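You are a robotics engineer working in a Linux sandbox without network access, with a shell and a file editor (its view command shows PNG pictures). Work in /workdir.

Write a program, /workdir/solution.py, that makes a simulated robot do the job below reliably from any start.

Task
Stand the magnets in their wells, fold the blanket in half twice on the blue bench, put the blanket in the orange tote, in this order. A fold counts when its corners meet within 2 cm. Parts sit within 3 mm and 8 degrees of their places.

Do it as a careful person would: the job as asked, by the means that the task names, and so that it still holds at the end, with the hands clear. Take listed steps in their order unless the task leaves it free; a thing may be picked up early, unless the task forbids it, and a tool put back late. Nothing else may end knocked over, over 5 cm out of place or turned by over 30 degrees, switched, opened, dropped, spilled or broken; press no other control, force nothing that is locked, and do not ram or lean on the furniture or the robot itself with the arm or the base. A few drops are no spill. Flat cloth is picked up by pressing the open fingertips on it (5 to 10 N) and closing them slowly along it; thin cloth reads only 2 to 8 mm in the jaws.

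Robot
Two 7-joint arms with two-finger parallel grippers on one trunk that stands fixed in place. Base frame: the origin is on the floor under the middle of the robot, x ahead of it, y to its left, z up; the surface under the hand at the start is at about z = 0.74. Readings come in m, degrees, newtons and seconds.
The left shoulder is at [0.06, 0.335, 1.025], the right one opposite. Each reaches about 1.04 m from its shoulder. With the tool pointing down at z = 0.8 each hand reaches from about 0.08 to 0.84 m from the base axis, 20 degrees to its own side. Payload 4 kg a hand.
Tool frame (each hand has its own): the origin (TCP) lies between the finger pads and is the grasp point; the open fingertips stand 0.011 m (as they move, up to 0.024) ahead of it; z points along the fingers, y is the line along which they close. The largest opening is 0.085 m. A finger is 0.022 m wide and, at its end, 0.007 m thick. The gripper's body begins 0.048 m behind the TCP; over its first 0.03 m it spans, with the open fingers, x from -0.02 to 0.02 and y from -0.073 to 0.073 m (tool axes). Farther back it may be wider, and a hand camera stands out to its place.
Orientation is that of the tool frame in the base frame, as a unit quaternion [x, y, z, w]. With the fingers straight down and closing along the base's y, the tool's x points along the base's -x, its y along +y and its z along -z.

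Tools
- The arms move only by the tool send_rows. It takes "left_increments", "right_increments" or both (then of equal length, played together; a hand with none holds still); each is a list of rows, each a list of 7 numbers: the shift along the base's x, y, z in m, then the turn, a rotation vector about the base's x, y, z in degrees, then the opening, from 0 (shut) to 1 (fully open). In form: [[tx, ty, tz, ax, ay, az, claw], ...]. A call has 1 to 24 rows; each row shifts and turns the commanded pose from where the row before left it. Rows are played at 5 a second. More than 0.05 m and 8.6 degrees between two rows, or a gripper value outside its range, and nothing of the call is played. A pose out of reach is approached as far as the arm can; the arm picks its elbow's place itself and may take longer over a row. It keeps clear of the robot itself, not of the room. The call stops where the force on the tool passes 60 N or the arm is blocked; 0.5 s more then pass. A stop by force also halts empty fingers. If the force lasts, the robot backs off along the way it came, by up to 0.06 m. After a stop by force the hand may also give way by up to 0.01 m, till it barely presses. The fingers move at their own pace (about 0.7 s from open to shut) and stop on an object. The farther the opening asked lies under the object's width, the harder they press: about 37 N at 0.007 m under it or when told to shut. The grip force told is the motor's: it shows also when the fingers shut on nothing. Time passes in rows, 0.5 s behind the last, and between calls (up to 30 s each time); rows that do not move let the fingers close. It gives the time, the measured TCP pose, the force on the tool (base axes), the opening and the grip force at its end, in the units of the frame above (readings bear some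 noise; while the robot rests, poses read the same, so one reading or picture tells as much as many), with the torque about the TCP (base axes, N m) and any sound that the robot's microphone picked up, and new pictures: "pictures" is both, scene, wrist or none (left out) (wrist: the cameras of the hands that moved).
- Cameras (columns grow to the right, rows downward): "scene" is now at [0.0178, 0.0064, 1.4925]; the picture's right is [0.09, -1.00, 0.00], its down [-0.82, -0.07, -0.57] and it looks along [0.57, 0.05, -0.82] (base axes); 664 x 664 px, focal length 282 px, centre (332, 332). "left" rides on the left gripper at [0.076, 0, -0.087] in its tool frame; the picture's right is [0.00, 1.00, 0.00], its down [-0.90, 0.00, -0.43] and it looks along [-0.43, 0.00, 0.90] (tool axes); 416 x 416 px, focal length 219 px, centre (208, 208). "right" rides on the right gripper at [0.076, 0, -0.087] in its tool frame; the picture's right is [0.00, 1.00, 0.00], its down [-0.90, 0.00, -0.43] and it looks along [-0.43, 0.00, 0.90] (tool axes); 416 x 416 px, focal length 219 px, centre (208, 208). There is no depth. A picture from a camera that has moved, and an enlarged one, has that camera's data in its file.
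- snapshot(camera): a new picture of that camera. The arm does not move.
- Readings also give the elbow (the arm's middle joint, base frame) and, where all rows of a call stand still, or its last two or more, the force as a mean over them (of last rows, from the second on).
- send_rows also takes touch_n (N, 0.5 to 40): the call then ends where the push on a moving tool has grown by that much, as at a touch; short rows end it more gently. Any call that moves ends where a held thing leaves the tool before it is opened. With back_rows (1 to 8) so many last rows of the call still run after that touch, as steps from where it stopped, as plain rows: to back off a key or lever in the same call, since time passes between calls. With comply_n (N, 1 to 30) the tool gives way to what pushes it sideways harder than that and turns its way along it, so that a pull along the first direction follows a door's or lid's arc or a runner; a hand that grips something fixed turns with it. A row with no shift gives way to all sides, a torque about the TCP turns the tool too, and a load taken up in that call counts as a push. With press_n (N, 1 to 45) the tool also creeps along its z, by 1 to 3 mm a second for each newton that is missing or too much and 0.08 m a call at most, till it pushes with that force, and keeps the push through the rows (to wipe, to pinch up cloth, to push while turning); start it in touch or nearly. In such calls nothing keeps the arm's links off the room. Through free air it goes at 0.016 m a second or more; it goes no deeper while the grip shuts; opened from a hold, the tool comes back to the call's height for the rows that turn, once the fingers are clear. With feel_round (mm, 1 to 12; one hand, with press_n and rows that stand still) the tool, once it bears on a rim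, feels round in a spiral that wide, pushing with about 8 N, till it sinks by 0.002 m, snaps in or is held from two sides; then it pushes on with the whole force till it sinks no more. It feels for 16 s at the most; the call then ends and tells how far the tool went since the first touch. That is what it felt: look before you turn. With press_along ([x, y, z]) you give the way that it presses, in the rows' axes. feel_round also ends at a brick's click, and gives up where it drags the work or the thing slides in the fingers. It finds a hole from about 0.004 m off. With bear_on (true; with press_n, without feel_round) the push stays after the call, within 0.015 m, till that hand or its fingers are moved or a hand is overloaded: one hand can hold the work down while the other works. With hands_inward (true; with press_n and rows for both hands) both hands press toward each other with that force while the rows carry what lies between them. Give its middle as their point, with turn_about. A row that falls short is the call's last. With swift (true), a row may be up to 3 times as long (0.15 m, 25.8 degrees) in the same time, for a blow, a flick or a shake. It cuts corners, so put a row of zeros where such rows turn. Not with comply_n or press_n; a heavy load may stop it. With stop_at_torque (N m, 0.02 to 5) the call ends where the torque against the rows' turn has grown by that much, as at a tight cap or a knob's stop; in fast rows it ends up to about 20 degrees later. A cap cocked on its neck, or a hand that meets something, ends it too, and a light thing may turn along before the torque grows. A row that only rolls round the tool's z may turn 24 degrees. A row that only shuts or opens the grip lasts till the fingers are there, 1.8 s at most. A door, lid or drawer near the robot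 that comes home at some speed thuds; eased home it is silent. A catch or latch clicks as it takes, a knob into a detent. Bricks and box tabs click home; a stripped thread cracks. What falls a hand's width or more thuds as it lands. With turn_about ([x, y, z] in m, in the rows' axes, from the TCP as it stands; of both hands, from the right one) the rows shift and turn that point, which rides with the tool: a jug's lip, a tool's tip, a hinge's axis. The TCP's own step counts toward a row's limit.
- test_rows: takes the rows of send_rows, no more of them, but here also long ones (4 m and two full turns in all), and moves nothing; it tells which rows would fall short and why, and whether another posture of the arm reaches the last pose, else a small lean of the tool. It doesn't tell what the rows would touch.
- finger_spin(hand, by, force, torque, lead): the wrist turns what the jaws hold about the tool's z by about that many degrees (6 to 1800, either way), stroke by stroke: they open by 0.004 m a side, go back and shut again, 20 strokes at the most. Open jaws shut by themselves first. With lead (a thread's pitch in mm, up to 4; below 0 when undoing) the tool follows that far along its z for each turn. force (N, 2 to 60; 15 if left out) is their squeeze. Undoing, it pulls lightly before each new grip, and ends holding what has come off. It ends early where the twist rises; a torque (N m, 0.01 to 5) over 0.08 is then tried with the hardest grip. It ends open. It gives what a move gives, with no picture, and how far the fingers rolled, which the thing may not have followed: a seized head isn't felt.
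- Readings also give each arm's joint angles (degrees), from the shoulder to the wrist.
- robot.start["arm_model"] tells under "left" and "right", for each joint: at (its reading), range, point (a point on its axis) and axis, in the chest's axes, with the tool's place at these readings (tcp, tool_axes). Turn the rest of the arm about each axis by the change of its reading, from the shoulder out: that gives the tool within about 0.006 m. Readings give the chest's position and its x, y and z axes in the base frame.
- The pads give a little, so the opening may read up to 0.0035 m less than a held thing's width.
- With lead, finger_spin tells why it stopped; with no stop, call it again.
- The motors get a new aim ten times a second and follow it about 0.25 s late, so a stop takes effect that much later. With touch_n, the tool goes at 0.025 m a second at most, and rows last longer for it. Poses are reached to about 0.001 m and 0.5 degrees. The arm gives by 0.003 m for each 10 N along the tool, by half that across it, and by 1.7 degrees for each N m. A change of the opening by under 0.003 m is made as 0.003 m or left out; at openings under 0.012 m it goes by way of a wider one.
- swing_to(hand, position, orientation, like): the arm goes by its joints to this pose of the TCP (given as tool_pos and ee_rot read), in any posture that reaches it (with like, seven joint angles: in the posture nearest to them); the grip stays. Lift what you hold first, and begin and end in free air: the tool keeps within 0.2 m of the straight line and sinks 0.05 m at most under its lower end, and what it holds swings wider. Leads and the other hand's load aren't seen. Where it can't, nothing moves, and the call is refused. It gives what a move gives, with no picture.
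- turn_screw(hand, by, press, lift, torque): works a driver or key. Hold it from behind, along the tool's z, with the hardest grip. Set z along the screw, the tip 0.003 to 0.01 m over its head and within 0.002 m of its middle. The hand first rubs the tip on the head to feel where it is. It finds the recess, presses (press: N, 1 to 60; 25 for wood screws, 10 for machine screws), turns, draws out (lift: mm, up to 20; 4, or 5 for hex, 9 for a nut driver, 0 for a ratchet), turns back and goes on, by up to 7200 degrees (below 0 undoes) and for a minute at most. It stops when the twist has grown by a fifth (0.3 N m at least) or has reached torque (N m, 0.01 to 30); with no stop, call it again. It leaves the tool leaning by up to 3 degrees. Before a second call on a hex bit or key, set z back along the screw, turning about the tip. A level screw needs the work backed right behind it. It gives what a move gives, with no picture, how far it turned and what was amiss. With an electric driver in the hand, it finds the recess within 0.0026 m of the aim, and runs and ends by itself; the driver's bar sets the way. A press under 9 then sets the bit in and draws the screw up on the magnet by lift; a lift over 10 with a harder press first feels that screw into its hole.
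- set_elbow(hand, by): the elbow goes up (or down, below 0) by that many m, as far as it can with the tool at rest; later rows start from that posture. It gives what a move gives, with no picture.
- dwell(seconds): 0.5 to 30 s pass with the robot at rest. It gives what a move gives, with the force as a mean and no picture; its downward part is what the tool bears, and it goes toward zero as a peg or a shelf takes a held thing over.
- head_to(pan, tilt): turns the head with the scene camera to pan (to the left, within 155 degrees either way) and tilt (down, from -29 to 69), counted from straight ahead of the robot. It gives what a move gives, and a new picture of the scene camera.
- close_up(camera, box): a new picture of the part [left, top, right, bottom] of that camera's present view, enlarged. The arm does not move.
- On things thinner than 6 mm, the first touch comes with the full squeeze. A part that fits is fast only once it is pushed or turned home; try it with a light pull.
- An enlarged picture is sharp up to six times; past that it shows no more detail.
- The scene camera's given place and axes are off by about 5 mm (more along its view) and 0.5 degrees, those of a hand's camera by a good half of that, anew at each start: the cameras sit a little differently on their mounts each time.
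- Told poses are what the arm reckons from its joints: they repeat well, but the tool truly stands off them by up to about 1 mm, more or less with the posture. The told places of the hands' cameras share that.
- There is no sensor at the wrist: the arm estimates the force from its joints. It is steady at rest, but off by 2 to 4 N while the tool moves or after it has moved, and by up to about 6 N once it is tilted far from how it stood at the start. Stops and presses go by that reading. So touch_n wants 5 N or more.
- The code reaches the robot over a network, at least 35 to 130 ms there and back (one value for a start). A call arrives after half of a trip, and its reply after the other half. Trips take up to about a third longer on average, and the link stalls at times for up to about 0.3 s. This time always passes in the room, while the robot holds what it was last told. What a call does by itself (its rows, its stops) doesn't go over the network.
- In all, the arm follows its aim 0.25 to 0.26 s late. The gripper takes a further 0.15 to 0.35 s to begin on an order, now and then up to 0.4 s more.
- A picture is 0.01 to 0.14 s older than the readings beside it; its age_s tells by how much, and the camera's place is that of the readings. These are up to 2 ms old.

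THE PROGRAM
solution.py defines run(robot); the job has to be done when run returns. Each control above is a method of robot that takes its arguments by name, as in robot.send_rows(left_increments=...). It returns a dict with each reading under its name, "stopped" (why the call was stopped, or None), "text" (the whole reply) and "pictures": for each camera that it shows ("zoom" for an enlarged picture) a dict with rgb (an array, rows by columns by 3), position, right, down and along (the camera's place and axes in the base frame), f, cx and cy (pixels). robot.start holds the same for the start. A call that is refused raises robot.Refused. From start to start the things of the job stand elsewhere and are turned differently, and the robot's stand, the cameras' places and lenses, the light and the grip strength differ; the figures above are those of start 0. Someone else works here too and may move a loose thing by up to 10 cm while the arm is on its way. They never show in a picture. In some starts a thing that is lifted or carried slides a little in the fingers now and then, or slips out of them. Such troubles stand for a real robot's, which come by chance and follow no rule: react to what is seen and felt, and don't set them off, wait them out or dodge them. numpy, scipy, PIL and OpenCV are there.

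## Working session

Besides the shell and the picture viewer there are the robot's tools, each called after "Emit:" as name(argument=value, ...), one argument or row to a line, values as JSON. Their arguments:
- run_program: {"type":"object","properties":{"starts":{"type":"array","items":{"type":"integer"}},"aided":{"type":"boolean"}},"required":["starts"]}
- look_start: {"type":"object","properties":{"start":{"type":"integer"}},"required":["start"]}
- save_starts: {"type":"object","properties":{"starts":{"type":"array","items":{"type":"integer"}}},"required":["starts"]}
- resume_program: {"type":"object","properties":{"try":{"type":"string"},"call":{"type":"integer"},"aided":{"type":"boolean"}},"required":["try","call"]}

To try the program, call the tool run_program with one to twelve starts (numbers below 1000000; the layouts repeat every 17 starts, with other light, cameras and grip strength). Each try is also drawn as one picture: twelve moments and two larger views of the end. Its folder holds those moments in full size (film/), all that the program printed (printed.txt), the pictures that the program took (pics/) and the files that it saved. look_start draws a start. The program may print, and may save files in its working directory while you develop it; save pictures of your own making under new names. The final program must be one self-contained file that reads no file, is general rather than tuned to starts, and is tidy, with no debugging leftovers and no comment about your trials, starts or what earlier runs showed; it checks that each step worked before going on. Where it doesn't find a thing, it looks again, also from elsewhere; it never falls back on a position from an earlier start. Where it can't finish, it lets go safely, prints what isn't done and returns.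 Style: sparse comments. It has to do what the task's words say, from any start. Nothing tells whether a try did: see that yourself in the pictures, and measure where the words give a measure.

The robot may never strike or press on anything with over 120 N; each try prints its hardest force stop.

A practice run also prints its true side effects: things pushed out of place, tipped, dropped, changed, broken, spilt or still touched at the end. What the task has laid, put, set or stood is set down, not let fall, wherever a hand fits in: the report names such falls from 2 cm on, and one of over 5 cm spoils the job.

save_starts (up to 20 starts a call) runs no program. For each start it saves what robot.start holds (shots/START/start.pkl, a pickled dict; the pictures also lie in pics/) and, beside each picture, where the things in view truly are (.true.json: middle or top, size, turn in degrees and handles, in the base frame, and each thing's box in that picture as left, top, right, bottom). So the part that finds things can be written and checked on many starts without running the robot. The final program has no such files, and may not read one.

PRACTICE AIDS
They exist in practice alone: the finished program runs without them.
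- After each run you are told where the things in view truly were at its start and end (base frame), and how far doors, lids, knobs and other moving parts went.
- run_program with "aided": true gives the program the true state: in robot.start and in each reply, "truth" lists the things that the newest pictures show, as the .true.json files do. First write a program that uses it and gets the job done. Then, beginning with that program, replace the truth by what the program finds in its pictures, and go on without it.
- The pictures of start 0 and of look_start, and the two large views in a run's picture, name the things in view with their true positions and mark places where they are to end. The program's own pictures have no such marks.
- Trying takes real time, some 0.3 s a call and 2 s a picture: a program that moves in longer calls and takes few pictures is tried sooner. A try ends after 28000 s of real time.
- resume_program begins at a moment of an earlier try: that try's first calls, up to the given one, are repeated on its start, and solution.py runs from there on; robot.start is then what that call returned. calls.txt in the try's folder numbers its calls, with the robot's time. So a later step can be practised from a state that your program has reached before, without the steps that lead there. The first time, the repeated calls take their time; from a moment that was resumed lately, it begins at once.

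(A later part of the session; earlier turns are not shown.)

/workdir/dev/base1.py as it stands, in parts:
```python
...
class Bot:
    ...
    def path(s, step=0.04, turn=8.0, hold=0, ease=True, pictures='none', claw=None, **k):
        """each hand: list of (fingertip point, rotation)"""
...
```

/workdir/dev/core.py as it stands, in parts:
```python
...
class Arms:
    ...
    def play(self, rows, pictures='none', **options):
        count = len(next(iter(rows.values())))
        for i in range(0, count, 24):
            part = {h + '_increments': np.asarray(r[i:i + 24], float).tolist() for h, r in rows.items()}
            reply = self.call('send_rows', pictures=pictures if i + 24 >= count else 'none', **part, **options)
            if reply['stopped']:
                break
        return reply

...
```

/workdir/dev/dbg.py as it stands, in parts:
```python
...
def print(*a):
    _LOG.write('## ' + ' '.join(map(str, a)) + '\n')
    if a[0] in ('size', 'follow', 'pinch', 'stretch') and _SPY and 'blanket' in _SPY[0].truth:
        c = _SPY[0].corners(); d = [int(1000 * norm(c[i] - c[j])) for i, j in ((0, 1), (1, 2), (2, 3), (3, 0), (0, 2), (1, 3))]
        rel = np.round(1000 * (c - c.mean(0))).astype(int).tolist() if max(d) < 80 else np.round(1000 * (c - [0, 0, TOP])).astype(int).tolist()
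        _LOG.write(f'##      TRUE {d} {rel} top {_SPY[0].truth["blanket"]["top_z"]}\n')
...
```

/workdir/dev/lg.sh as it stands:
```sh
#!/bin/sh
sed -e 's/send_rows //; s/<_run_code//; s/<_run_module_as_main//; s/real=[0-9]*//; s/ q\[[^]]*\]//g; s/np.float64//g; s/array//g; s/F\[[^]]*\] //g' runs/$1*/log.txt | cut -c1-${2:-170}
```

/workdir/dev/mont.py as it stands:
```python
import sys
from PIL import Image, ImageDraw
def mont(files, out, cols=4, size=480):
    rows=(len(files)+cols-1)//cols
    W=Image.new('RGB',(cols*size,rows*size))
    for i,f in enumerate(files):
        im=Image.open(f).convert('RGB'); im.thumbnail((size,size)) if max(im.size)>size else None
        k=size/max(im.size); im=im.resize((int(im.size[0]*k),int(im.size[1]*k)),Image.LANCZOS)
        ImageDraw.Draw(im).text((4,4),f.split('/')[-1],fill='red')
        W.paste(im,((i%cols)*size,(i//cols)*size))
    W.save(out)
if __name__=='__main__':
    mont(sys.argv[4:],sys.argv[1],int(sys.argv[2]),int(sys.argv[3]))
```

View /workdir/runs/060_start0/film.png

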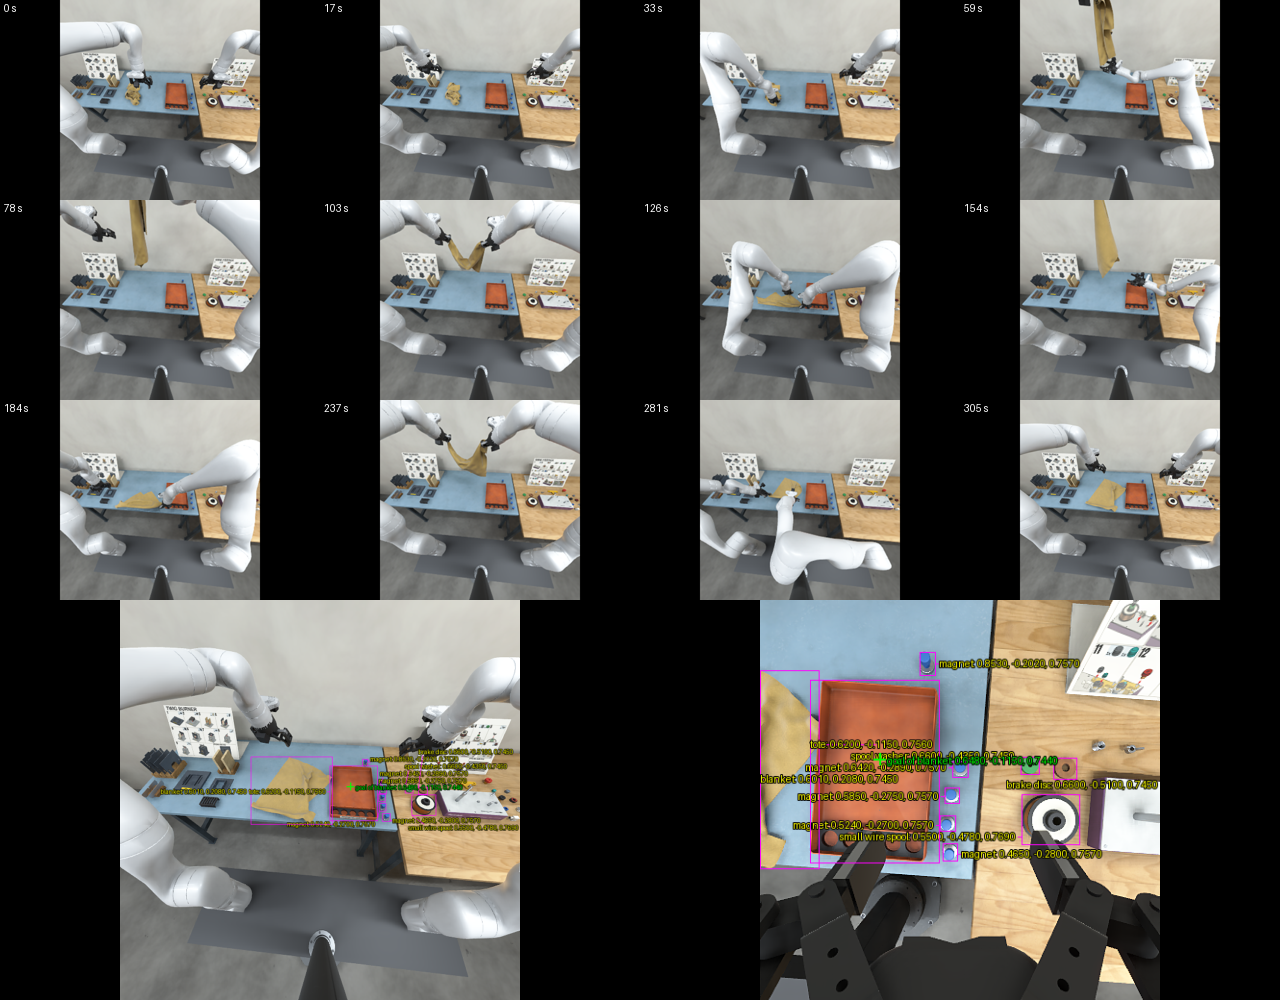

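```bash
cd /workdir && for d in runs/060_start*; do echo "== $d"; grep -B6 -A3 -E '^\[[0-9]+\] send_rows stretch' $d/log.txt | grep -E '^\[[0-9]+\] send_rows (stretch|carry)|>|TRUE' | sed -e 's/send_rows //; s/real=[0-9]*//; s/<hold_short_edge//; s/<_run_code//; s/ q\[[^]]*\]//g' | cut -c1-230; done | head -150
```

```text
== runs/060_start0
[37] carry<level<hold_diagonal t=104.5   | l [0.7373 0.4011 1.2396] F[-2.2, -0.1, -0.6] gap 0.002 g36.7 | r [ 0.617  -0.0572  1.24  ] F[1.0, 0.5, -1.6] gap 0.0024 g36.6
[38] stretch<hold_diagonal t=107.4   | l [0.7489 0.4387 1.2401] F[-2.9, -4.5, 0.4] gap 0.0028 g36.5 | r [ 0.6052 -0.0981  1.2407] F[1.7, 5.7, -1.6] gap 0.0024 g36.3
     > stopped in row 6 (right hand): the force on the tool changed by as much as was asked; the commanded pose now lies on the row's line, as far along as the tool got
[49] carry t=138.4   | l [0.6911 0.3337 1.2703] F[-2.7, 1.0, -1.5] gap 0.0024 g6.2 | r [0.6628 0.1018 1.2683] F[-0.1, 1.6, -0.6] gap 0.0024 g36.8
[50] stretch t=139.9   | l [0.692  0.336  1.2705] F[-2.0, -3.8, -1.4] gap 0.002 g37.0 | r [0.6574 0.0993 1.2652] F[0.7, 6.5, -1.1] gap 0.0024 g36.6
     > stopped in row 2 (left hand): the force on the tool changed by as much as was asked; the commanded pose now lies on the row's line, as far along as the tool got
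[63] carry<level<hold_diagonal t=172.8   | l [0.7427 0.4226 1.2401] F[-2.3, -2.4, -0.2] gap 0.002 g36.8 | r [ 0.6113 -0.079   1.2396] F[1.7, 2.3, -1.7] gap 0.002 g36.7
[64] stretch<hold_diagonal t=174.9   | l [0.749  0.4389 1.2405] F[-3.3, -5.2, 1.0] gap 0.002 g36.4 | r [ 0.6045 -0.0981  1.2378] F[2.7, 5.8, -1.0] gap 0.002 g37.3
     > stopped in row 4 (left hand): the force on the tool changed by as much as was asked; the commanded pose now lies on the row's line, as far along as the tool got
[75] carry t=204.5   | l [0.6912 0.3336 1.2703] F[-1.0, 1.2, 0.7] gap 0.0032 g7.8 | r [0.6626 0.101  1.2691] F[0.6, 0.0, -0.7] gap 0.002 g37.5
[76] stretch t=206.2   | l [0.6934 0.3431 1.2711] F[-2.7, -2.0, 1.1] gap 0.0024 g37.1 | r [0.6563 0.0917 1.2683] F[-0.3, 4.1, -0.6] gap 0.002 g36.3
     > stopped in row 3 (right hand): the force on the tool changed by as much as was asked; the commanded pose now lies on the row's line, as far along as the tool got
[89] carry<level<hold_diagonal t=238.4   | l [0.7428 0.4201 1.2405] F[-3.0, -1.3, 0.1] gap 0.0024 g36.5 | r [ 0.6115 -0.0778  1.2389] F[1.4, 1.4, -1.6] gap 0.0016 g37.3
[90] stretch<hold_diagonal t=240.2   | l [0.7468 0.4297 1.2399] F[-1.7, -3.6, 1.3] gap 0.0028 g36.7 | r [ 0.6073 -0.089   1.2376] F[2.2, 5.9, -1.0] gap 0.0016 g36.7
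     > stopped in row 3 (right hand): the force on the tool changed by as much as was asked; the commanded pose now lies on the row's line, as far along as the tool got
[101] carry t=269.8   | l [0.6919 0.3336 1.2706] F[-1.1, 2.0, -2.2] gap 0.0024 g4.8 | r [0.6626 0.1007 1.2696] F[1.2, 0.7, -0.6] gap 0.0016 g36.4
[102] stretch t=271.7   | l [0.6946 0.3498 1.2709] F[-1.6, -3.9, -0.6] gap 0.002 g36.7 | r [0.6576 0.0832 1.2691] F[0.6, 5.3, -1.1] gap 0.0016 g36.4
     > stopped in row 4 (left hand): the force on the tool changed by as much as was asked; the commanded pose now lies on the row's line, as far along as the tool got
== runs/060_start1
[39] carry<level<hold_diagonal t=108.8   | l [0.7421 0.2873 1.2398] F[1.2, -1.5, -0.6] gap 0.0017 g20.0 | r [ 0.6204 -0.1636  1.2392] F[0.6, 1.3, -1.5] gap 0.002 g30.7
[40] stretch<hold_diagonal t=111.8   | l [0.7547 0.3281 1.2396] F[-0.1, -4.1, 0.7] gap 0.0017 g20.1 | r [ 0.6078 -0.2073  1.2398] F[0.2, 3.7, -2.7] gap 0.0024 g31.0
     > stopped in row 7 (right hand): the force on the tool changed by as much as was asked; the commanded pose now lies on the row's line, as far along as the tool got
[51] carry t=141.7   | l [0.6058 0.1766 1.2703] F[1.6, -4.5, -0.1] gap 0.0037 g9.3 | r [ 0.5749 -0.0519  1.2696] F[-0.4, 3.4, -2.8] gap 0.002 g31.3
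[52] stretch t=143.1   | l [0.6059 0.1788 1.2724] F[1.0, -5.9, 0.1] gap 0.002 g30.8 | r [ 0.5731 -0.0535  1.2697] F[1.2, 5.2, -2.3] gap 0.0024 g31.0
     > stopped in row 2 (right hand): the force on the tool changed by as much as was asked; the commanded pose now lies on the row's line, as far along as the tool got
[65] carry<level<hold_diagonal t=178.1   | l [0.7495 0.3169 1.2395] F[1.3, -4.6, -0.4] gap 0.002 g31.0 | r [ 0.6124 -0.1931  1.2396] F[0.7, 4.2, -1.9] gap 0.002 g30.4
[66] stretch<hold_diagonal t=179.9   | l [0.7541 0.3305 1.2401] F[0.0, -5.1, -0.9] gap 0.002 g30.5 | r [ 0.6073 -0.2086  1.2374] F[-0.2, 5.2, -2.8] gap 0.002 g31.0
     > stopped in row 3 (right hand): the force on the tool changed by as much as was asked; the commanded pose now lies on the row's line, as far along as the tool got
[77] carry t=209.2   | l [0.6072 0.1778 1.27  ] F[0.8, -0.6, -2.5] gap 0.0027 g6.6 | r [ 0.5764 -0.0547  1.2692] F[0.4, -0.2, -4.8] gap 0.002 g30.5
[78] stretch t=210.8   | l [0.6084 0.1918 1.2702] F[2.3, -2.3, -0.6] gap 0.0031 g7.7 | r [ 0.5733 -0.0695  1.2691] F[1.1, 3.5, -0.1] gap 0.002 g31.3
     > stopped in row 3 (right hand): the force on the tool changed by as much as was asked; the commanded pose now lies on the row's line, as far along as the tool got
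== runs/060_start15
[24] carry<level<hold_diagonal t=72.4   | l [0.7454 0.2728 1.2406] F[0.9, -2.6, 2.0] gap 0.0036 g6.0 | r [ 0.627  -0.1756  1.2402] F[0.9, 0.9, 1.4] gap 0.002 g25.3
[25] stretch<hold_diagonal t=74.9   | l [0.754  0.3042 1.2415] F[1.3, -5.6, 1.2] gap 0.0027 g25.1 | r [ 0.6177 -0.2097  1.2382] F[1.8, 5.3, 1.4] gap 0.002 g25.4
     > stopped in row 6 (right hand): the force on the tool changed by as much as was asked; the commanded pose now lies on the row's line, as far along as the tool got
[41] carry<level<hold_diagonal t=126.2   | l [0.7483 0.282  1.2397] F[2.4, -2.9, 2.1] gap 0.0024 g25.9 | r [ 0.6256 -0.184   1.2391] F[-0.8, 3.9, 2.4] gap 0.002 g25.0
[42] stretch<hold_diagonal t=128.3   | l [0.7539 0.3009 1.2404] F[0.6, -6.5, 2.5] gap 0.0024 g25.5 | r [ 0.6177 -0.2065  1.2382] F[0.6, 7.9, 0.9] gap 0.002 g25.2
     > stopped in row 5 (right hand): the force on the tool changed by as much as was asked; the commanded pose now lies on the row's line, as far along as the tool got
[53] carry t=157.3   | l [0.7026 0.2091 1.2707] F[0.9, -2.8, 1.1] gap 0.0027 g4.4 | r [ 0.6724 -0.0226  1.269 ] F[-0.4, 3.1, 2.1] gap 0.002 g25.4
[54] stretch t=159.1   | l [0.7035 0.2235 1.2712] F[2.4, -5.1, 2.1] gap 0.0016 g26.0 | r [ 0.6692 -0.038   1.2679] F[0.7, 5.3, 2.7] gap 0.002 g25.8
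     > stopped in row 3 (left hand): the force on the tool changed by as much as was asked; the commanded pose now lies on the row's line, as far along as the tool got
[83] carry<level<hold_diagonal t=242.6   | l [0.749  0.2853 1.2401] F[2.6, -4.5, 2.2] gap 0.004 g5.7 | r [ 0.6239 -0.1893  1.2406] F[0.5, 1.9, 0.9] gap 0.0032 g7.2
[84] stretch<hold_diagonal t=244.5   | l [0.7547 0.3017 1.2406] F[2.0, -6.7, 0.3] gap 0.0032 g26.2 | r [ 0.6181 -0.2057  1.2394] F[0.2, 6.0, 3.6] gap 0.0036 g8.0
     > stopped in row 4 (right hand): the force on the tool changed by as much as was asked; the commanded pose now lies on the row's line, as far along as the tool got
[95] carry t=275.3   | l [0.7022 0.2102 1.2698] F[2.6, -2.0, 1.5] gap 0.002 g25.3 | r [ 0.6715 -0.0237  1.2694] F[0.7, -0.3, 2.0] gap 0.0027 g6.4
[96] stretch t=276.9   | l [0.7041 0.2196 1.2698] F[4.5, -4.1, 1.7] gap 0.002 g25.8 | r [ 0.6684 -0.0349  1.2689] F[1.1, 2.3, 3.3] gap 0.0027 g6.4
     > stopped in row 3 (right hand): the force on the tool changed by as much as was asked; the commanded pose now lies on the row's line, as far along as the tool got
== runs/060_start2
[26] carry<level<hold_diagonal t=71.0   | l [0.6787 0.4784 1.2402] F[-1.4, -2.5, -0.5] gap 0.0044 g5.1 | r [ 0.5503 -0.012   1.2395] F[2.5, 1.2, -0.6] gap 0.0021 g23.4
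[27] stretch<hold_diagonal t=73.2   | l [0.6859 0.4987 1.2409] F[-1.5, -6.9, 0.8] gap 0.004 g23.8 | r [ 0.5424 -0.0344  1.2393] F[3.1, 3.4, -1.4] gap 0.0021 g23.3
     > stopped in row 5 (left hand): the force on the tool changed by as much as was asked; the commanded pose now lies on the row's line, as far along as the tool got
[46] carry t=121.8   | l [0.7038 0.3958 1.2695] F[0.2, -1.5, -0.1] gap 0.0025 g5.0 | r [0.6746 0.1615 1.2694] F[0.8, -2.9, -1.3] gap 0.0015 g23.7
[47] stretch t=123.7   | l [0.7068 0.4081 1.2696] F[0.1, -5.9, 1.9] gap 0.0021 g24.0 | r [0.6694 0.1464 1.268 ] F[1.7, 2.8, -1.3] gap 0.0015 g23.2
     > stopped in row 4 (right hand): the force on the tool changed by as much as was asked; the commanded pose now lies on the row's line, as far along as the tool got
[83] carry<level<hold_diagonal t=214.2   | l [0.6686 0.4392 1.2405] F[-0.5, -5.2, 1.2] gap 0.004 g23.8 | r [0.5589 0.0267 1.2385] F[2.7, 4.7, -0.8] gap 0.0021 g23.7
[84] stretch<hold_diagonal t=216.8   | l [0.6782 0.4679 1.2415] F[-1.4, -7.1, 1.0] gap 0.0061 g24.1 | r [ 0.5491 -0.0059  1.2394] F[2.7, 5.5, -1.7] gap 0.0021 g23.8
     > stopped in row 6 (left hand): the force on the tool changed by as much as was asked; the commanded pose now lies on the row's line, as far along as the tool got
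== runs/060_start3
[26] carry<level<hold_diagonal t=72.7   | l [0.7201 0.3512 1.2406] F[-1.1, -3.2, 0.0] gap 0.0036 g10.3 | r [ 0.6084 -0.0716  1.2404] F[-4.2, 2.2, -5.8] gap 0.0029 g7.1
[27] stretch<hold_diagonal t=74.8   | l [0.726  0.3695 1.2404] F[-3.1, -6.0, -2.8] gap 0.0029 g28.8 | r [ 0.6008 -0.0946  1.2396] F[-2.1, 4.1, -7.4] gap 0.0032 g8.6
     > stopped in row 4 (right hand): the force on the tool changed by as much as was asked; the commanded pose now lies on the row's line, as far along as the tool got
== runs/060_start4
[26] carry<level<hold_diagonal t=73.4   | l [0.6247 0.0534 1.2396] F[-0.3, -5.2, -1.9] gap 0.0016 g28.5 | r [ 0.6296 -0.4873  1.2402] F[-3.3, 1.2, 2.5] gap 0.0036 g6.3
[27] stretch<hold_diagonal t=75.3   | l [0.623  0.0826 1.2394] F[0.1, -11.6, -2.7] gap 0.0016 g28.8 | r [ 0.6305 -0.5159  1.2404] F[-3.1, 7.3, 2.7] gap 0.0036 g6.6
##      TRUE [271, 415, 321, 402, 611, 135] [[592, 98, 494], [633, -125, 344], [609, -513, 491], [630, -254, 302]] top 1.282
[52] carry<level<hold_diagonal t=144.8   | l [0.625  0.0272 1.2405] F[1.5, -3.8, -2.0] gap 0.002 g28.7 | r [ 0.6293 -0.4607  1.2396] F[-3.8, 1.2, 1.8] gap 0.0036 g6.9
[53] stretch<hold_diagonal t=146.9   | l [0.6227 0.0504 1.2387] F[0.4, -8.4, -2.6] gap 0.0024 g28.6 | r [ 0.6305 -0.4822  1.2409] F[-3.4, 6.1, 3.2] gap 0.0036 g28.4
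     > stopped in row 5 (left hand): the force on the tool changed by as much as was asked; the commanded pose now lies on the row's line, as far along as the tool got
[82] carry<level<hold_diagonal t=227.5   | l [0.625  0.014  1.2405] F[0.2, -7.1, -2.8] gap 0.0016 g28.6 | r [ 0.6293 -0.449   1.24  ] F[-3.9, 3.2, 2.9] gap 0.0028 g28.3
[83] stretch<hold_diagonal t=228.4   | l [0.6218 0.0123 1.2412] F[0.8, -5.6, -2.0] gap 0.0016 g29.6 | r [ 0.6292 -0.449   1.2403] F[-3.8, 0.5, 2.3] gap 0.0024 g28.8
     > stopped in row 1 (left hand): the force on the tool changed by as much as was asked; the commanded pose now lies on the row's line, as far along as the tool got
== runs/060_start7
[50] carry<level<hold_diagonal t=139.4   | l [0.656  0.2547 1.2396] F[-2.7, -2.2, 0.8] gap 0.0015 g37.2 | r [ 0.6592 -0.2703  1.2403] F[1.7, 0.3, 1.9] gap 0.0027 g7.3
[51] stretch<hold_diagonal t=141.8   | l [0.6546 0.2813 1.2393] F[-1.2, -5.8, -0.2] gap 0.002 g36.5 | r [ 0.6587 -0.2945  1.24  ] F[0.9, 5.6, 1.7] gap 0.0032 g8.5
     > stopped in row 5 (left hand): the force on the tool changed by as much as was asked; the commanded pose now lies on the row's line, as far along as the tool got
[62] carry t=172.1   | l [0.5824 0.078  1.27  ] F[-2.7, 2.6, -1.3] gap 0.0015 g36.5 | r [ 0.6137 -0.1546  1.2701] F[0.7, -0.1, 1.1] gap 0.0013 g9.7
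[63] stretch t=174.0   | l [0.5782 0.1127 1.2699] F[-3.5, 0.1, -0.2] gap 0.0015 g36.8 | r [ 0.6184 -0.1889  1.2704] F[1.4, -0.6, 2.7] gap 0.0 g0.1
     > stopped in row 4 (right hand): the held thing left the tool; the commanded pose is now the measured one
== runs/060_start9
[26] carry<level<hold_diagonal t=75.6   | l [0.6669 0.2192 1.2397] F[3.0, -1.1, -1.3] gap 0.0015 g42.6 | r [ 0.6665 -0.2224  1.2401] F[-0.9, 1.3, 0.1] gap 0.0027 g8.7
[27] stretch<hold_diagonal t=78.8   | l [0.6659 0.2629 1.2387] F[3.8, -6.7, -1.5] gap 0.0021 g43.0 | r [ 0.6656 -0.2654  1.2409] F[-0.1, 6.4, 0.8] gap 0.0027 g42.8
     > stopped in row 7 (left hand): the force on the tool changed by as much as was asked; the commanded pose now lies on the row's line, as far along as the tool got
[52] carry<level<hold_diagonal t=152.7   | l [0.6661 0.2503 1.2407] F[3.5, -4.5, -3.3] gap 0.0027 g42.9 | r [ 0.6661 -0.2535  1.2397] F[-1.4, 5.4, 0.5] gap 0.0021 g43.0
[53] stretch<hold_diagonal t=154.3   | l [0.6663 0.2561 1.2415] F[5.9, -8.3, -0.6] gap 0.0027 g42.8 | r [ 0.6648 -0.2592  1.2392] F[-1.3, 7.7, 0.1] gap 0.0021 g42.8
     > stopped in row 3 (left hand): the force on the tool changed by as much as was asked; the commanded pose now lies on the row's line, as far along as the tool got
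[69] carry<level<hold_diagonal t=206.3   | l [0.6664 0.2507 1.2396] F[2.7, -2.3, -1.4] gap 0.0027 g43.1 | r [ 0.6664 -0.2539  1.2391] F[-0.6, 4.7, 0.6] gap 0.0015 g42.7
[70] stretch<hold_diagonal t=208.1   | l [0.6663 0.2604 1.2404] F[4.3, -6.3, -0.9] gap 0.0027 g42.4 | r [ 0.6647 -0.2632  1.239 ] F[-1.2, 5.5, 0.8] gap 0.0021 g42.9
     > stopped in row 3 (left hand): the force on the tool changed by as much as was asked; the commanded pose now lies on the row's line, as far along as the tool got
[86] carry<level<hold_diagonal t=262.6   | l [0.6664 0.2506 1.2401] F[3.7, -3.8, -1.5] gap 0.0027 g42.2 | r [ 0.6655 -0.2545  1.239 ] F[-0.8, 3.9, 1.3] gap 0.0024 g42.8
[87] stretch<hold_diagonal t=264.5   | l [0.6651 0.2625 1.241 ] F[3.6, -7.0, -0.9] gap 0.0027 g42.5 | r [ 0.665  -0.2654  1.2389] F[-2.1, 8.0, 1.1] gap 0.0027 g42.5
     > stopped in row 4 (left hand): the force on the tool changed by as much as was asked; the commanded pose now lies on the row's line, as far along as the tool got
[103] carry<level<hold_diagonal t=317.1   | l [0.667  0.2489 1.2401] F[2.5, -2.1, -1.5] gap 0.0027 g42.5 | r [ 0.6661 -0.2526  1.2395] F[-1.0, 2.6, 0.7] gap 0.0021 g42.5
[104] stretch<hold_diagonal t=319.0   | l [0.6665 0.2642 1.2411] F[3.6, -5.1, -1.4] gap 0.0027 g42.9 | r [ 0.6659 -0.265   1.2399] F[-1.3, 6.2, 1.1] gap 0.0021 g42.7
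     > stopped in row 4 (left hand): the force on the tool changed by as much as was asked; the commanded pose now lies on the row's line, as far along as the tool got
```

```bash
cd /workdir && for s in 0 1 2 15; do echo == $s; grep -A1 -E '^## (stretch|follow|size)' runs/060_start$s/log.txt | grep -v '^--' | grep -v '^\[' | tail -12 | cut -c1-170; ls runs/060_start$s/pics | tail -5 | tr '\n' ' '; done
```

```text
== 0
## stretch 0.5560689690173563
##      TRUE [303, 377, 302, 427, 126, 602] [[656, 85, 299], [559, -114, 506], [692, 199, 341], [778, 447, 492]] top 1.296
## stretch 0.2542169677698154
##      TRUE [289, 388, 201, 475, 457, 515] [[699, 343, 566], [614, 69, 530], [582, 174, 157], [696, 327, 91]] top 1.306
## stretch 0.5371637334708013
##      TRUE [328, 361, 293, 444, 577, 121] [[752, 431, 534], [685, 193, 318], [565, -112, 471], [660, 83, 273]] top 1.278
## stretch 0.2691206502667745
##      TRUE [299, 325, 307, 459, 503, 477] [[686, 308, 93], [662, 29, 198], [638, 48, 522], [699, 348, 551]] top 1.303
## follow [0.002, 0.0016]
##      TRUE [298, 290, 277, 461, 453, 477] [[977, 261, 24], [941, -14, 134], [942, 42, 419], [996, 307, 483]] top 1.236
## follow [0.002, 0.0016]
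##      TRUE [337, 316, 237, 389, 486, 413] [[878, 293, 8], [708, 2, 17], [419, 132, 15], [495, 356, 40]] top 0.81
121_left.png 142_left.json 142_left.png 143_scene.json 143_scene.png == 1
## stretch 0.23466051636326385
##      TRUE [174, 394, 246, 451, 494, 431] [[627, 154, 94], [644, -10, 150], [544, -70, 527], [621, 163, 545]] top 1.315
## stretch 0.5586469325749389
##      TRUE [307, 364, 307, 432, 134, 583] [[666, -15, 278], [572, -217, 490], [734, 77, 348], [765, 333, 515]] top 1.293
## stretch 0.2636454095669768
##      TRUE [286, 374, 301, 462, 495, 507] [[625, 186, 556], [542, -86, 522], [471, -61, 155], [667, 160, 96]] top 1.307
## follow [0.0031, 0.002]
##      TRUE [270, 368, 284, 465, 497, 495] [[924, 146, 494], [846, -110, 452], [800, -111, 86], [935, 133, 29]] top 1.239
## follow [0.0037, 0.002]
##      TRUE [250, 329, 210, 346, 307, 488] [[443, 208, 28], [345, -23, 28], [672, 5, 3], [788, 181, 3]] top 0.807
## size [-58.8677 -64.4777] [-81.3782 -54.8517] [3.1581 1.7723 1.0553 3.6971] [ 0.7891  0.1807  0.3791  0.2516  0.7319 -0.0868  0.3237 -0.0434]
##      TRUE [321, 339, 211, 357, 328, 515] [[434, 233, 17], [341, -74, 1], [671, 6, 3], [788, 182, 3]] top 0.774
109_left.png 109_right.json 109_right.png 110_scene.json 110_scene.png == 2
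## stretch 0.552057243322128
##      TRUE [321, 399, 266, 429, 574, 156] [[508, -57, 509], [605, 159, 292], [665, 496, 498], [679, 292, 327]] top 1.276
## stretch 0.2643797420952374
##      TRUE [314, 428, 217, 390, 528, 432] [[637, 119, 530], [735, 417, 511], [716, 391, 84], [615, 210, 151]] top 1.299
## follow [0.0021, 0.0021]
##      TRUE [294, 441, 240, 365, 497, 464] [[946, 98, 446], [1043, 376, 457], [1017, 342, 18], [937, 124, 82]] top 1.233
## follow [0.0021, 0.0021]
##      TRUE [243, 387, 285, 316, 516, 344] [[442, 180, 48], [526, 408, 34], [912, 390, 1], [755, 152, 10]] top 0.808
## size [-38.1161 -68.2325] [-60.9685 -54.4213] [13.2479  2.8294  0.8217 13.8279] [0.9146 0.3927 0.4855 0.4749 0.8389 0.1086 0.4382 0.1781]
##      TRUE [294, 377, 284, 317, 536, 342] [[438, 139, 1], [536, 416, 26], [912, 390, 1], [755, 153, 10]] top 0.778
## stretch 0.49115122258027366
##      TRUE [218, 338, 309, 342, 523, 136] [[677, 465, 494], [659, 262, 414], [513, -32, 496], [633, 182, 307]] top 1.277
116_left.png 117_left.json 117_left.png 122_scene.json 122_scene.png == 15
## size [ -23.1299 -101.3446] [-122.0901 -106.9329] [ 1.1593  2.6389  3.6809 15.0239] [ 0.8965  0.1724  0.4615  0.2944  0.7885 -0.034   0.4242  0.0492]
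##      TRUE [266, 409, 255, 191, 445, 269] [[472, -1, 1], [494, 263, 31], [889, 157, 3], [657, 50, 1]] top 0.779
## stretch 0.525545429475485
##      TRUE [287, 420, 275, 430, 560, 182] [[776, 324, 529], [693, 166, 304], [600, -206, 476], [649, -10, 289]] top 1.283
## stretch 0.256986496599861
##      TRUE [208, 337, 263, 453, 481, 421] [[698, 202, 93], [608, 35, 179], [652, -42, 505], [723, 208, 546]] top 1.296
## follow [0.002, 0.0032]
##      TRUE [238, 338, 249, 460, 474, 440] [[1006, 167, 26], [892, -25, 109], [969, -69, 436], [1008, 172, 486]] top 1.233
## follow [0.002, 0.0027]
##      TRUE [264, 258, 246, 358, 484, 281] [[891, 213, 1], [710, 20, 1], [452, 7, 8], [534, 239, 25]] top 0.794
## size [ -12.0612 -127.5842] [-80.234  -91.1732] [2.0978 4.6695 1.4058 5.2098] [ 0.9     0.2173  0.4433  0.2933  0.7888 -0.0339  0.4472  0.0295]
##      TRUE [264, 243, 270, 406, 469, 341] [[891, 213, 1], [710, 20, 1], [467, 12, 1], [491, 281, 16]] top 0.781
113_left.png 134_left.json 134_left.png 135_scene.json 135_scene.png 
```

```bash
cd /workdir && ls runs/060_start1/pics runs/060_start2/pics | tr '\n' ' '; python3 dev/mont.py v/a.png 3 416 runs/060_start0/pics/142_left.png runs/060_start1/pics/109_right.png runs/060_start15/pics/134_left.png $(ls runs/060_start2/pics/0[5-7]*_left.png | head -3)
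```

```text
runs/060_start1/pics: 000_left.json 000_left.png 000_right.json 000_right.png 000_scene.json 000_scene.png 005_left.json 005_left.png 006_right.json 006_right.png 007_scene.json 007_scene.png 008_right.json 008_right.png 009_right.json 009_right.png 009_scene.json 009_scene.png 010_left.json 010_left.png 011_left.json 011_left.png 011_right.json 011_right.png 025_right.json 025_right.png 027_right.json 027_right.png 029_right.json 029_right.png 030_right.json 030_right.png 045_left.json 045_left.png 046_left.json 046_left.png 059_left.json 059_left.png 076_right.json 076_right.png 078_right.json 078_right.png 079_right.json 079_right.png 092_left.json 092_left.png 109_left.json 109_left.png 109_right.json 109_right.png 110_scene.json 110_scene.png  runs/060_start2/pics: 000_left.json 000_left.png 000_right.json 000_right.png 000_scene.json 000_scene.png 005_left.json 005_left.png 006_right.json 006_right.png 007_scene.json 007_scene.png 008_right.json 008_right.png 009_right.json 009_right.png 009_scene.json 009_scene.png 010_left.json 010_left.png 011_left.json 011_left.png 011_right.json 011_right.png 025_right.json 025_right.png 027_right.json 027_right.png 028_right.json 028_right.png 042_left.json 042_left.png 053_left.json 053_left.png 077_left.json 077_left.png 078_scene.json 078_scene.png 080_left.json 080_left.png 088_left.json 088_left.png 099_right.json 099_right.png 101_right.json 101_right.png 102_right.json 102_right.png 116_left.json 116_left.png 117_left.json 117_left.png 122_scene.json 122_scene.png 
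```

View /workdir/v/a.png

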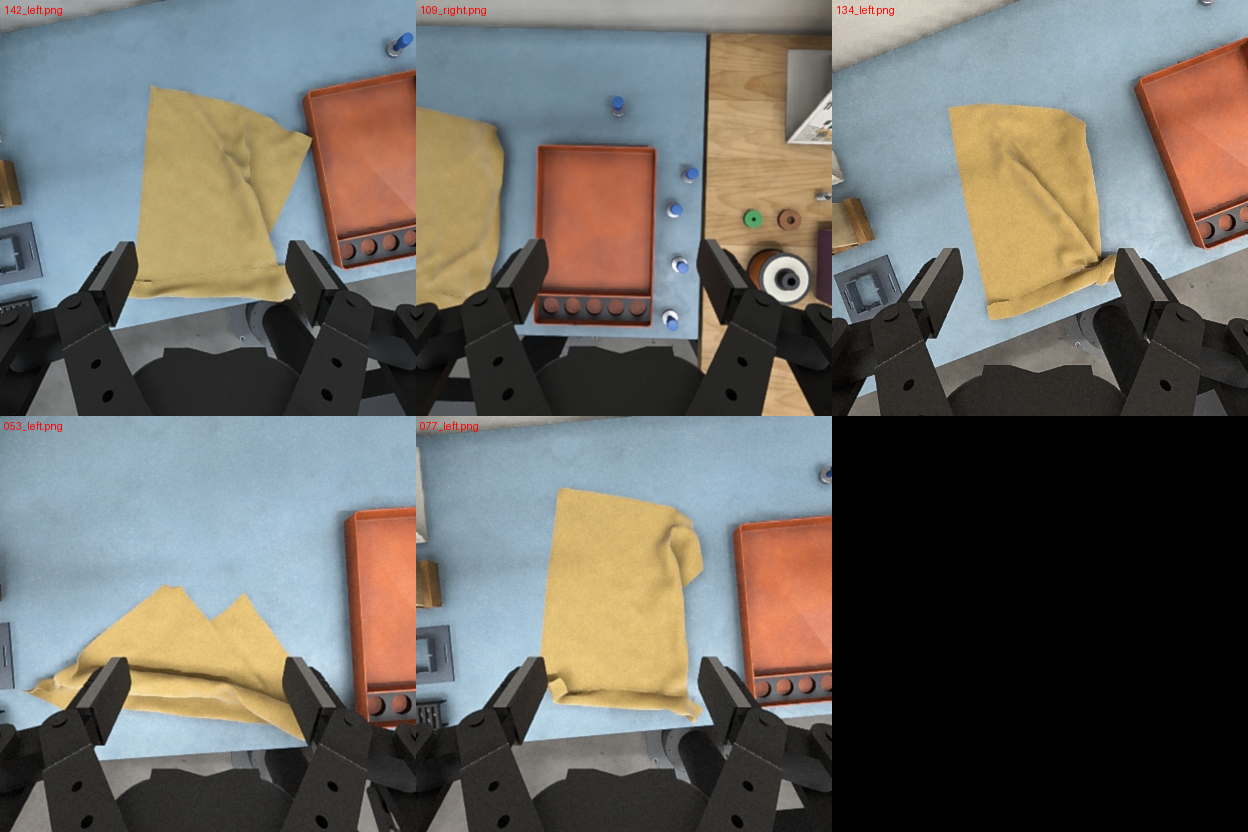

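```bash
cd /workdir && for s in 3 7 2 4; do echo "== $s"; grep -B7 -E '^## SETBACK (swing|a hand)' runs/060_start$s/log.txt | grep -E '^\[|^## |>' | sed -e 's/send_rows //; s/real=[0-9]*//; s/<hold_short_edge//; s/<_run_code//' | cut -c1-290; done; echo == 9;  grep -B9 -E '^## SETBACK (swing|a hand)' runs/060_start9/log.txt | cut -c1-290; tail -22 runs/060_start3/log.txt | cut -c1-200
```

```text
== 3
[34] catch_lowest<hold_diagonal t=93.9   | l [0.6362 0.0746 1.0498] F[-0.2, -0.7, -2.2] gap 0.0851 g0.0 q[ -28   53  -34  113 -108   63  172]
[35] grip<catch_lowest<hold_diagonal t=96.0   | l [0.6361 0.0748 1.0497] F[-0.3, -0.6, -2.1] gap 0.0015 g29.1 q[ -28   53  -34  113 -108   63  172]
## length 0.49388560138151383
[36] level<hold_diagonal t=98.7   | r [0.6287 0.0042 1.2404] F[-3.4, -2.4, -4.8] gap 0.0021 g4.8 q[24 10 -7 81  2 34 -1]
## SETBACK swing_to was refused: it found no way there; nothing moved 98.7 call<swing<level<hold_diagonal<run
== 7
## end [ 0.641  -0.0022  1.0386]
[22] catch_lowest<hold_diagonal t=53.0   | l [ 0.6516 -0.0254  1.0626] F[-4.2, 3.5, -1.7] gap 0.0853 g0.0 q[-31  74 -70 101 -97  27 175]
[23] grip<catch_lowest<hold_diagonal t=54.9   | l [ 0.651  -0.0256  1.0626] F[-4.5, 2.3, -1.0] gap 0.002 g31.1 q[-31  74 -70 101 -97  27 175]
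## length 0.43936206600094563
[24] level<hold_diagonal t=57.5   | r [ 0.6589 -0.1488  1.2387] F[1.8, -0.2, 2.5] gap 0.004 g37.2 q[  8   6 -10  86   2  33  -1]
## SETBACK swing_to was refused: it found no way there; nothing moved 57.5 call<swing<level<hold_diagonal<run
## end [0.6451 0.09   1.0498]
[97] catch_lowest<hold_diagonal t=245.8   | l [0.664  0.0452 1.0914] F[-4.8, 3.1, -2.6] gap 0.0848 g0.0 q[-40  74 -76  99 -72  25 149]
[98] grip<catch_lowest<hold_diagonal t=247.5   | l [0.6639 0.045  1.0911] F[-4.6, 2.7, -2.8] gap 0.0015 g36.7 q[-40  75 -76  99 -72  25 150]
## length 0.423061507075873
[99] level<hold_diagonal t=250.1   | r [ 0.6586 -0.1479  1.2401] F[0.9, -1.0, 1.8] gap 0.0045 g36.5 q[17  5  1 87 -2 33  2]
## SETBACK swing_to was refused: it found no way there; nothing moved 250.1 call<swing<level<hold_diagonal<run
== 2
[91] catch_lowest<hold_diagonal t=235.2   | l [0.6757 0.2274 1.0696] F[0.4, 0.9, 2.0] gap 0.0851 g0.0 q[-60  73 -71 106 -77  30 156]
[92] grip<catch_lowest<hold_diagonal t=236.9   | l [0.6757 0.2273 1.0698] F[0.2, 1.0, 2.2] gap 0.0015 g23.9 q[-60  73 -71 106 -77  29 156]
## length 0.4747965321116898
[93] level<hold_diagonal t=239.5   | r [0.5791 0.0979 1.24  ] F[0.7, -0.5, -0.3] gap 0.0015 g23.8 q[34 12 -6 80  1 34  0]
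## SETBACK swing_to was refused: it found no way there; nothing moved 239.5 call<swing<level<hold_diagonal<run
== 4
[27] stretch<hold_diagonal t=75.3   | l [0.623  0.0826 1.2394] F[0.1, -11.6, -2.7] gap 0.0016 g28.8 q[23  4  2 88 -9 33 10] | r [ 0.6305 -0.5159  1.2404] F[-3.1, 7.3, 2.7] gap 0.0036 g6.6 q[-45   3 -25  90  -6  33   9]
## stretch 0.5985978747832978
##      TRUE [271, 415, 321, 402, 611, 135] [[592, 98, 494], [633, -125, 344], [609, -513, 491], [630, -254, 302]] top 1.282
[28] carry<take_flap t=78.6   | l [ 0.6685 -0.1307  1.0214] F[1.7, -5.4, -2.6] gap 0.0016 g29.0 q[38 34  1 78 -1 24  0] | r [ 0.8714 -0.6737  1.0269] F[-14.7, 6.5, 4.7] gap 0.0024 g3.9 q[-25  46  -4  66  17   8 -14]
     > stopped in row 15 (right hand): the force on the tool passed its limit at 80 N (the readings are from after the stop); the commanded pose is now the measured one
## SETBACK a hand did not get to its place 78.6 glide<carry<take_flap<run
[58] view_from<take_flap t=159.5  right | r [ 0.618  -0.445   0.9903] F[-1.0, 0.0, 1.7] gap 0.0852 g0.0 q[-20  20 -12  94   7  41  -5]
## flap [ 0.5707 -0.3743  0.74  ] [-0.6377 -0.7703  0.    ] False 0.185389397188797
[59] hold_short_edge<_run_module_as_main t=162.2   | r [ 0.4007 -0.7014  1.0599] F[-1.0, -0.4, 2.2] gap 0.0852 g0.1 q[-44   8   4  97  -2  50   2]
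[60] hoist<hold_diagonal t=167.1   | l [ 0.6273 -0.2181  1.5199] F[0.3, -4.0, -3.4] gap 0.002 g28.8 q[42 21 -3 56  0  8  1]
## SETBACK swing_to was refused: it found no way there; nothing moved 167.1 call<swing<lowest_end<catch_lowest<hold_diagonal<run
##      TRUE [278, 417, 320, 327, 474, 111] [[634, -436, 486], [682, -279, 261], [583, 35, 517], [640, -178, 284]] top 1.276
[84] grip<leave_to<hold_diagonal t=230.0   | r [ 0.6295 -0.4488  1.2399] F[-4.3, -0.6, 2.4] gap 0.0852 g0.0 q[-29   0 -16  93  -2  32   2]
[85] leave_to<hold_diagonal t=231.7   | r [ 0.5732 -0.5193  1.269 ] F[-3.7, 0.5, 3.0] gap 0.0852 g0.2 q[-32  -4  -2  92 -23  42  28]
[86] hoist<hold_diagonal t=234.8   | l [ 0.6272 -0.2172  1.5193] F[-0.2, -3.4, -2.8] gap 0.0016 g29.0 q[41 21 -4 56  4  8 -2]
## SETBACK swing_to was refused: it found no way there; nothing moved 234.8 call<swing<lowest_end<catch_lowest<hold_diagonal<run
== 9
     c [[0.631, 0.229, 1.2], [0.725, 0.152, 1.066], [0.651, -0.225, 1.217], [0.683, -0.089, 0.989]] open 0.19 top 1.29
[27] send_rows stretch<hold_diagonal<hold_short_edge t=78.8 real=245  | l [0.6659 0.2629 1.2387] F[3.8, -6.7, -1.5] gap 0.0021 g43.0 q[  4   3   2  89 -14  34  18] | r [ 0.6656 -0.2654  1.2409] F[-0.1, 6.4, 0.8] gap 0.0027 g42.8 q[ -5   4  -6  89 -16  34  19]
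     > stopped in row 7 (left hand): the force on the tool changed by as much as was asked; the commanded pose now lies on the row's line, as far along as the tool got
     c [[0.627, 0.283, 1.207], [0.701, 0.104, 1.103], [0.651, -0.268, 1.218], [0.683, -0.07, 1.045]] open 0.16 top 1.286
## stretch 0.5283513513380925
##      TRUE [219, 392, 264, 392, 551, 184] [[627, 283, 467], [701, 104, 363], [651, -268, 478], [683, -70, 305]] top 1.286
[28] send_rows carry<take_flap<hold_short_edge t=83.6 real=267  | l [0.5763 0.2285 0.8676] F[2.0, -3.2, 2.6] gap 0.0021 g42.7 q[ 14  25   3 115  -6  15   7] | r [ 0.5469 -0.2894  0.8197] F[0.7, 6.2, 0.9] gap 0.0024 g42.8 q[  6  30   1 112  -2  23   2]
     > stopped in row 21 (left hand): the force on the tool passed its limit at 65 N (the readings are from after the stop); the commanded pose is now the measured one
     c [[0.533, 0.254, 0.861], [0.659, 0.107, 0.741], [0.521, -0.291, 0.812], [0.689, -0.1, 0.743]] open 0.22 top 0.923
## SETBACK a hand did not get to its place 83.6 glide<carry<take_flap<hold_short_edge<run
              ^^^^^^^^^^^^^^^^^^^^^^^^^^^^^^^^^^^^^^^^^^^^^^^^^^^^^^^^^^^
  File "solution.py", line 304, in call
    raise Setback(f'{name} was refused: {refusal}') from refusal
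<run_path>.Setback: swing_to was refused: it found no way there; nothing moved

During handling of the above exception, another exception occurred:

Traceback (most recent call last):
  File "solution.py", line 1491, in run
    b.put_down()
    ~~~~~~~~~~^^
  File "solution.py", line 1139, in put_down
    arms.glide({h: [easiest(h, at(p - middle + spot, TOP + up), tilts=(0, 40 + 130 * up))[0]]
    ~~~~~~~~~~^^^^^^^^^^^^^^^^^^^^^^^^^^^^^^^^^^^^^^^^^^^^^^^^^^^^^^^^^^^^^^^^^^^^^^^^^^^^^^^
  File "solution.py", line 376, in glide
    raise Setback('the arms would meet')
<run_path>.Setback: the arms would meet

[39] snapshot look<_run_code<_run_module_as_main t=None real=350 scene
     c [[0.757, 0.113, 0.744], [0.58, -0.065, 0.745], [0.665, 0.145, 0.929], [0.659, 0.121, 0.991]] open 0.15 top 1.091
```

View /workdir/runs/060_start9/film.png

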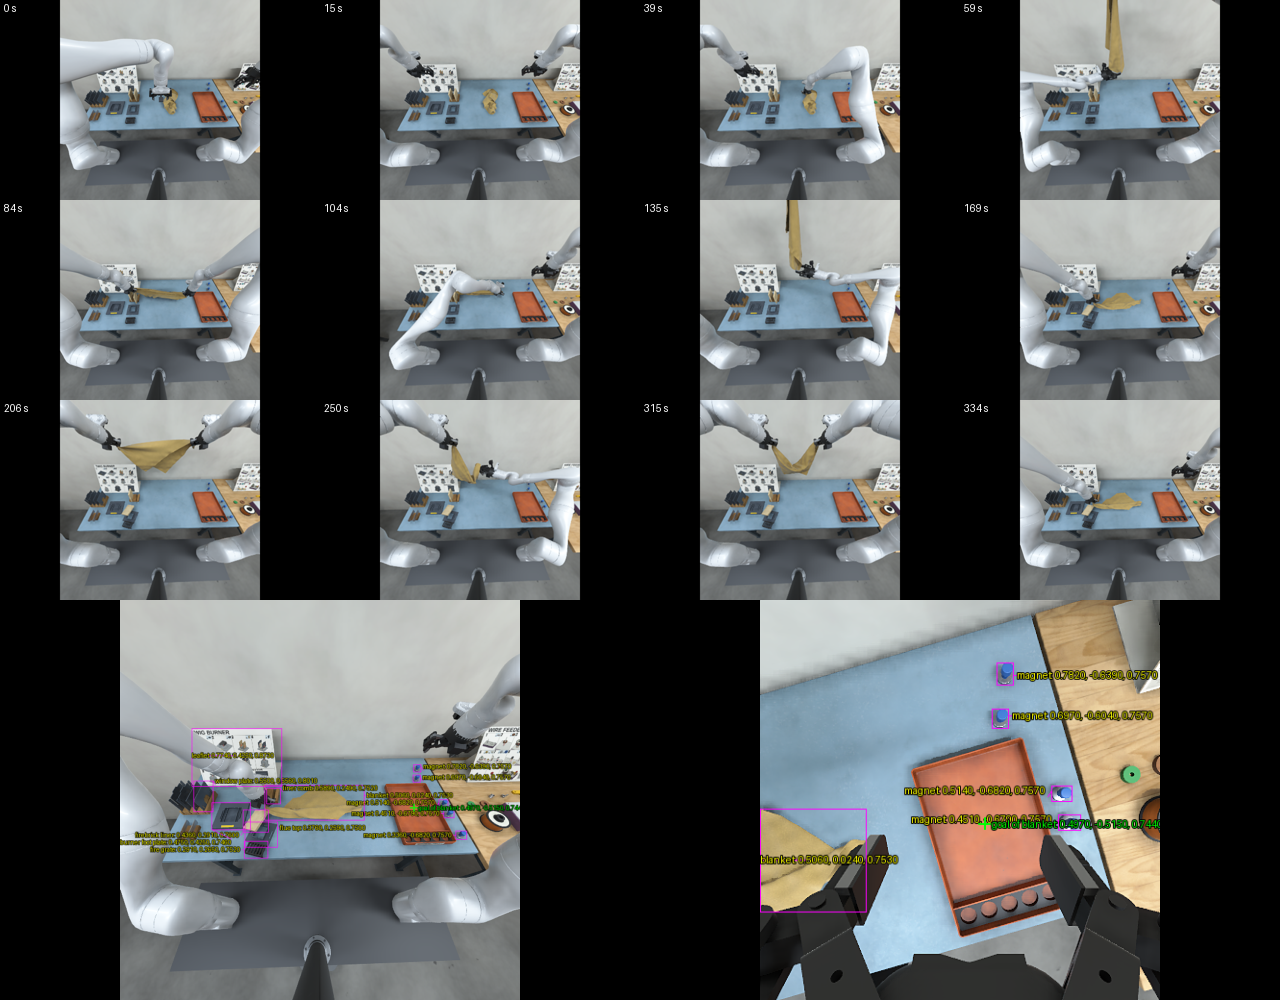

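```bash
cd /workdir && python3 - <<'E'
import re,glob,os
for s in (9,4,0,1,15,7):
    d=f'runs/060_start{s}'
    print(s, sorted(os.path.basename(f) for f in glob.glob(d+'/pics/*.png'))[9:])
E
grep -n -E 'view_from<take_flap' runs/060_start9/log.txt | cut -c1-120; head -5 runs/060_start9/calls.txt; cat runs/060_start9/pics/076_right.json 2>/dev/null | head -c 600
```

```text
9 ['010_left.png', '011_left.png', '011_right.png', '025_left.png', '027_left.png', '028_left.png', '039_scene.png', '046_left.png', '046_right.png', '060_right.png', '062_right.png', '063_right.png', '076_right.png', '082_right.png', '084_right.png', '085_right.png', '098_right.png', '103_right.png', '105_right.png', '106_right.png', '118_right.png', '123_right.png', '125_right.png', '126_right.png', '138_right.png', '141_scene.png']
4 ['010_left.png', '011_left.png', '011_right.png', '025_left.png', '027_left.png', '028_left.png', '039_scene.png', '046_left.png', '046_right.png', '060_left.png', '062_left.png', '063_left.png', '077_right.png', '082_scene.png', '089_left.png', '089_right.png', '100_left.png', '101_left.png', '113_scene.png']
0 ['010_left.png', '011_left.png', '011_right.png', '025_right.png', '027_right.png', '028_right.png', '043_left.png', '044_left.png', '057_left.png', '075_right.png', '077_right.png', '078_right.png', '091_left.png', '106_right.png', '108_right.png', '109_right.png', '121_left.png', '142_left.png', '143_scene.png']
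1 ['010_left.png', '011_left.png', '011_right.png', '025_right.png', '027_right.png', '029_right.png', '030_right.png', '045_left.png', '046_left.png', '059_left.png', '076_right.png', '078_right.png', '079_right.png', '092_left.png', '109_left.png', '109_right.png', '110_scene.png']
15 ['010_left.png', '011_left.png', '011_right.png', '025_right.png', '026_right.png', '039_left.png', '046_left.png', '048_left.png', '049_left.png', '062_left.png', '084_left.png', '085_scene.png', '087_left.png', '098_right.png', '100_right.png', '101_right.png', '113_left.png', '134_left.png', '135_scene.png']
7 ['010_left.png', '011_left.png', '011_right.png', '024_left.png', '026_left.png', '027_left.png', '033_scene.png', '043_left.png', '043_right.png', '057_left.png', '059_left.png', '060_left.png', '073_right.png', '084_scene.png', '091_left.png', '091_right.png', '102_left.png', '104_left.png', '105_left.png', '112_left.png', '113_left.png', '120_left.png', '121_left.png', '127_scene.png']
119:[57] send_rows view_from<take_flap<hold_short_edge t=165.9 real=577 right | r [ 0.6359 -0.0255  0.9898] F[0.0, 0.2, 
158:[74] send_rows view_from<take_flap<hold_short_edge t=220.2 real=896 right | r [ 0.6356 -0.0259  0.9893] F[-0.7, 0.4,
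195:[91] send_rows view_from<take_flap<hold_short_edge t=276.4 real=1194 right | r [ 0.6357 -0.0253  0.9896] F[-0.8, 0.1
233:[108] send_rows view_from<take_flap<hold_short_edge t=330.6 real=1448 right | r [ 0.635  -0.0262  0.9892] F[-0.9, -0
1 7.3 s swing_to
2 14.8 s swing_to
3 14.9 s snapshot
4 15.1 s snapshot
5 15.2 s snapshot
{"position": [0.6564, -0.0147, 1.1212], "right": [0.471, -0.8822, -0.0007], "down": [-0.8821, -0.471, 0.0116], "along": [-0.0104, -0.0049, -0.9999], "f": 218.9, "cx": 208.0, "cy": 208.0, "age_s": 0.043}
```

```bash
cd /workdir && R=runs/060_start; python3 dev/mont.py v/a.png 4 360 ${R}9/pics/076_right.png ${R}9/pics/098_right.png ${R}9/pics/118_right.png ${R}4/pics/077_right.png ${R}0/pics/057_left.png ${R}0/pics/091_left.png ${R}0/pics/121_left.png ${R}1/pics/059_left.png ${R}15/pics/039_left.png ${R}15/pics/062_left.png ${R}7/pics/073_right.png ${R}1/pics/092_left.png;  python3 dev/mont.py v/b.png 4 360 ${R}0/pics/011_left.png ${R}1/pics/011_left.png ${R}2/pics/011_left.png ${R}3/pics/011_left.png ${R}4/pics/011_right.png ${R}7/pics/011_right.png ${R}9/pics/011_right.png ${R}15/pics/011_left.png
```

```text
(no output)
```

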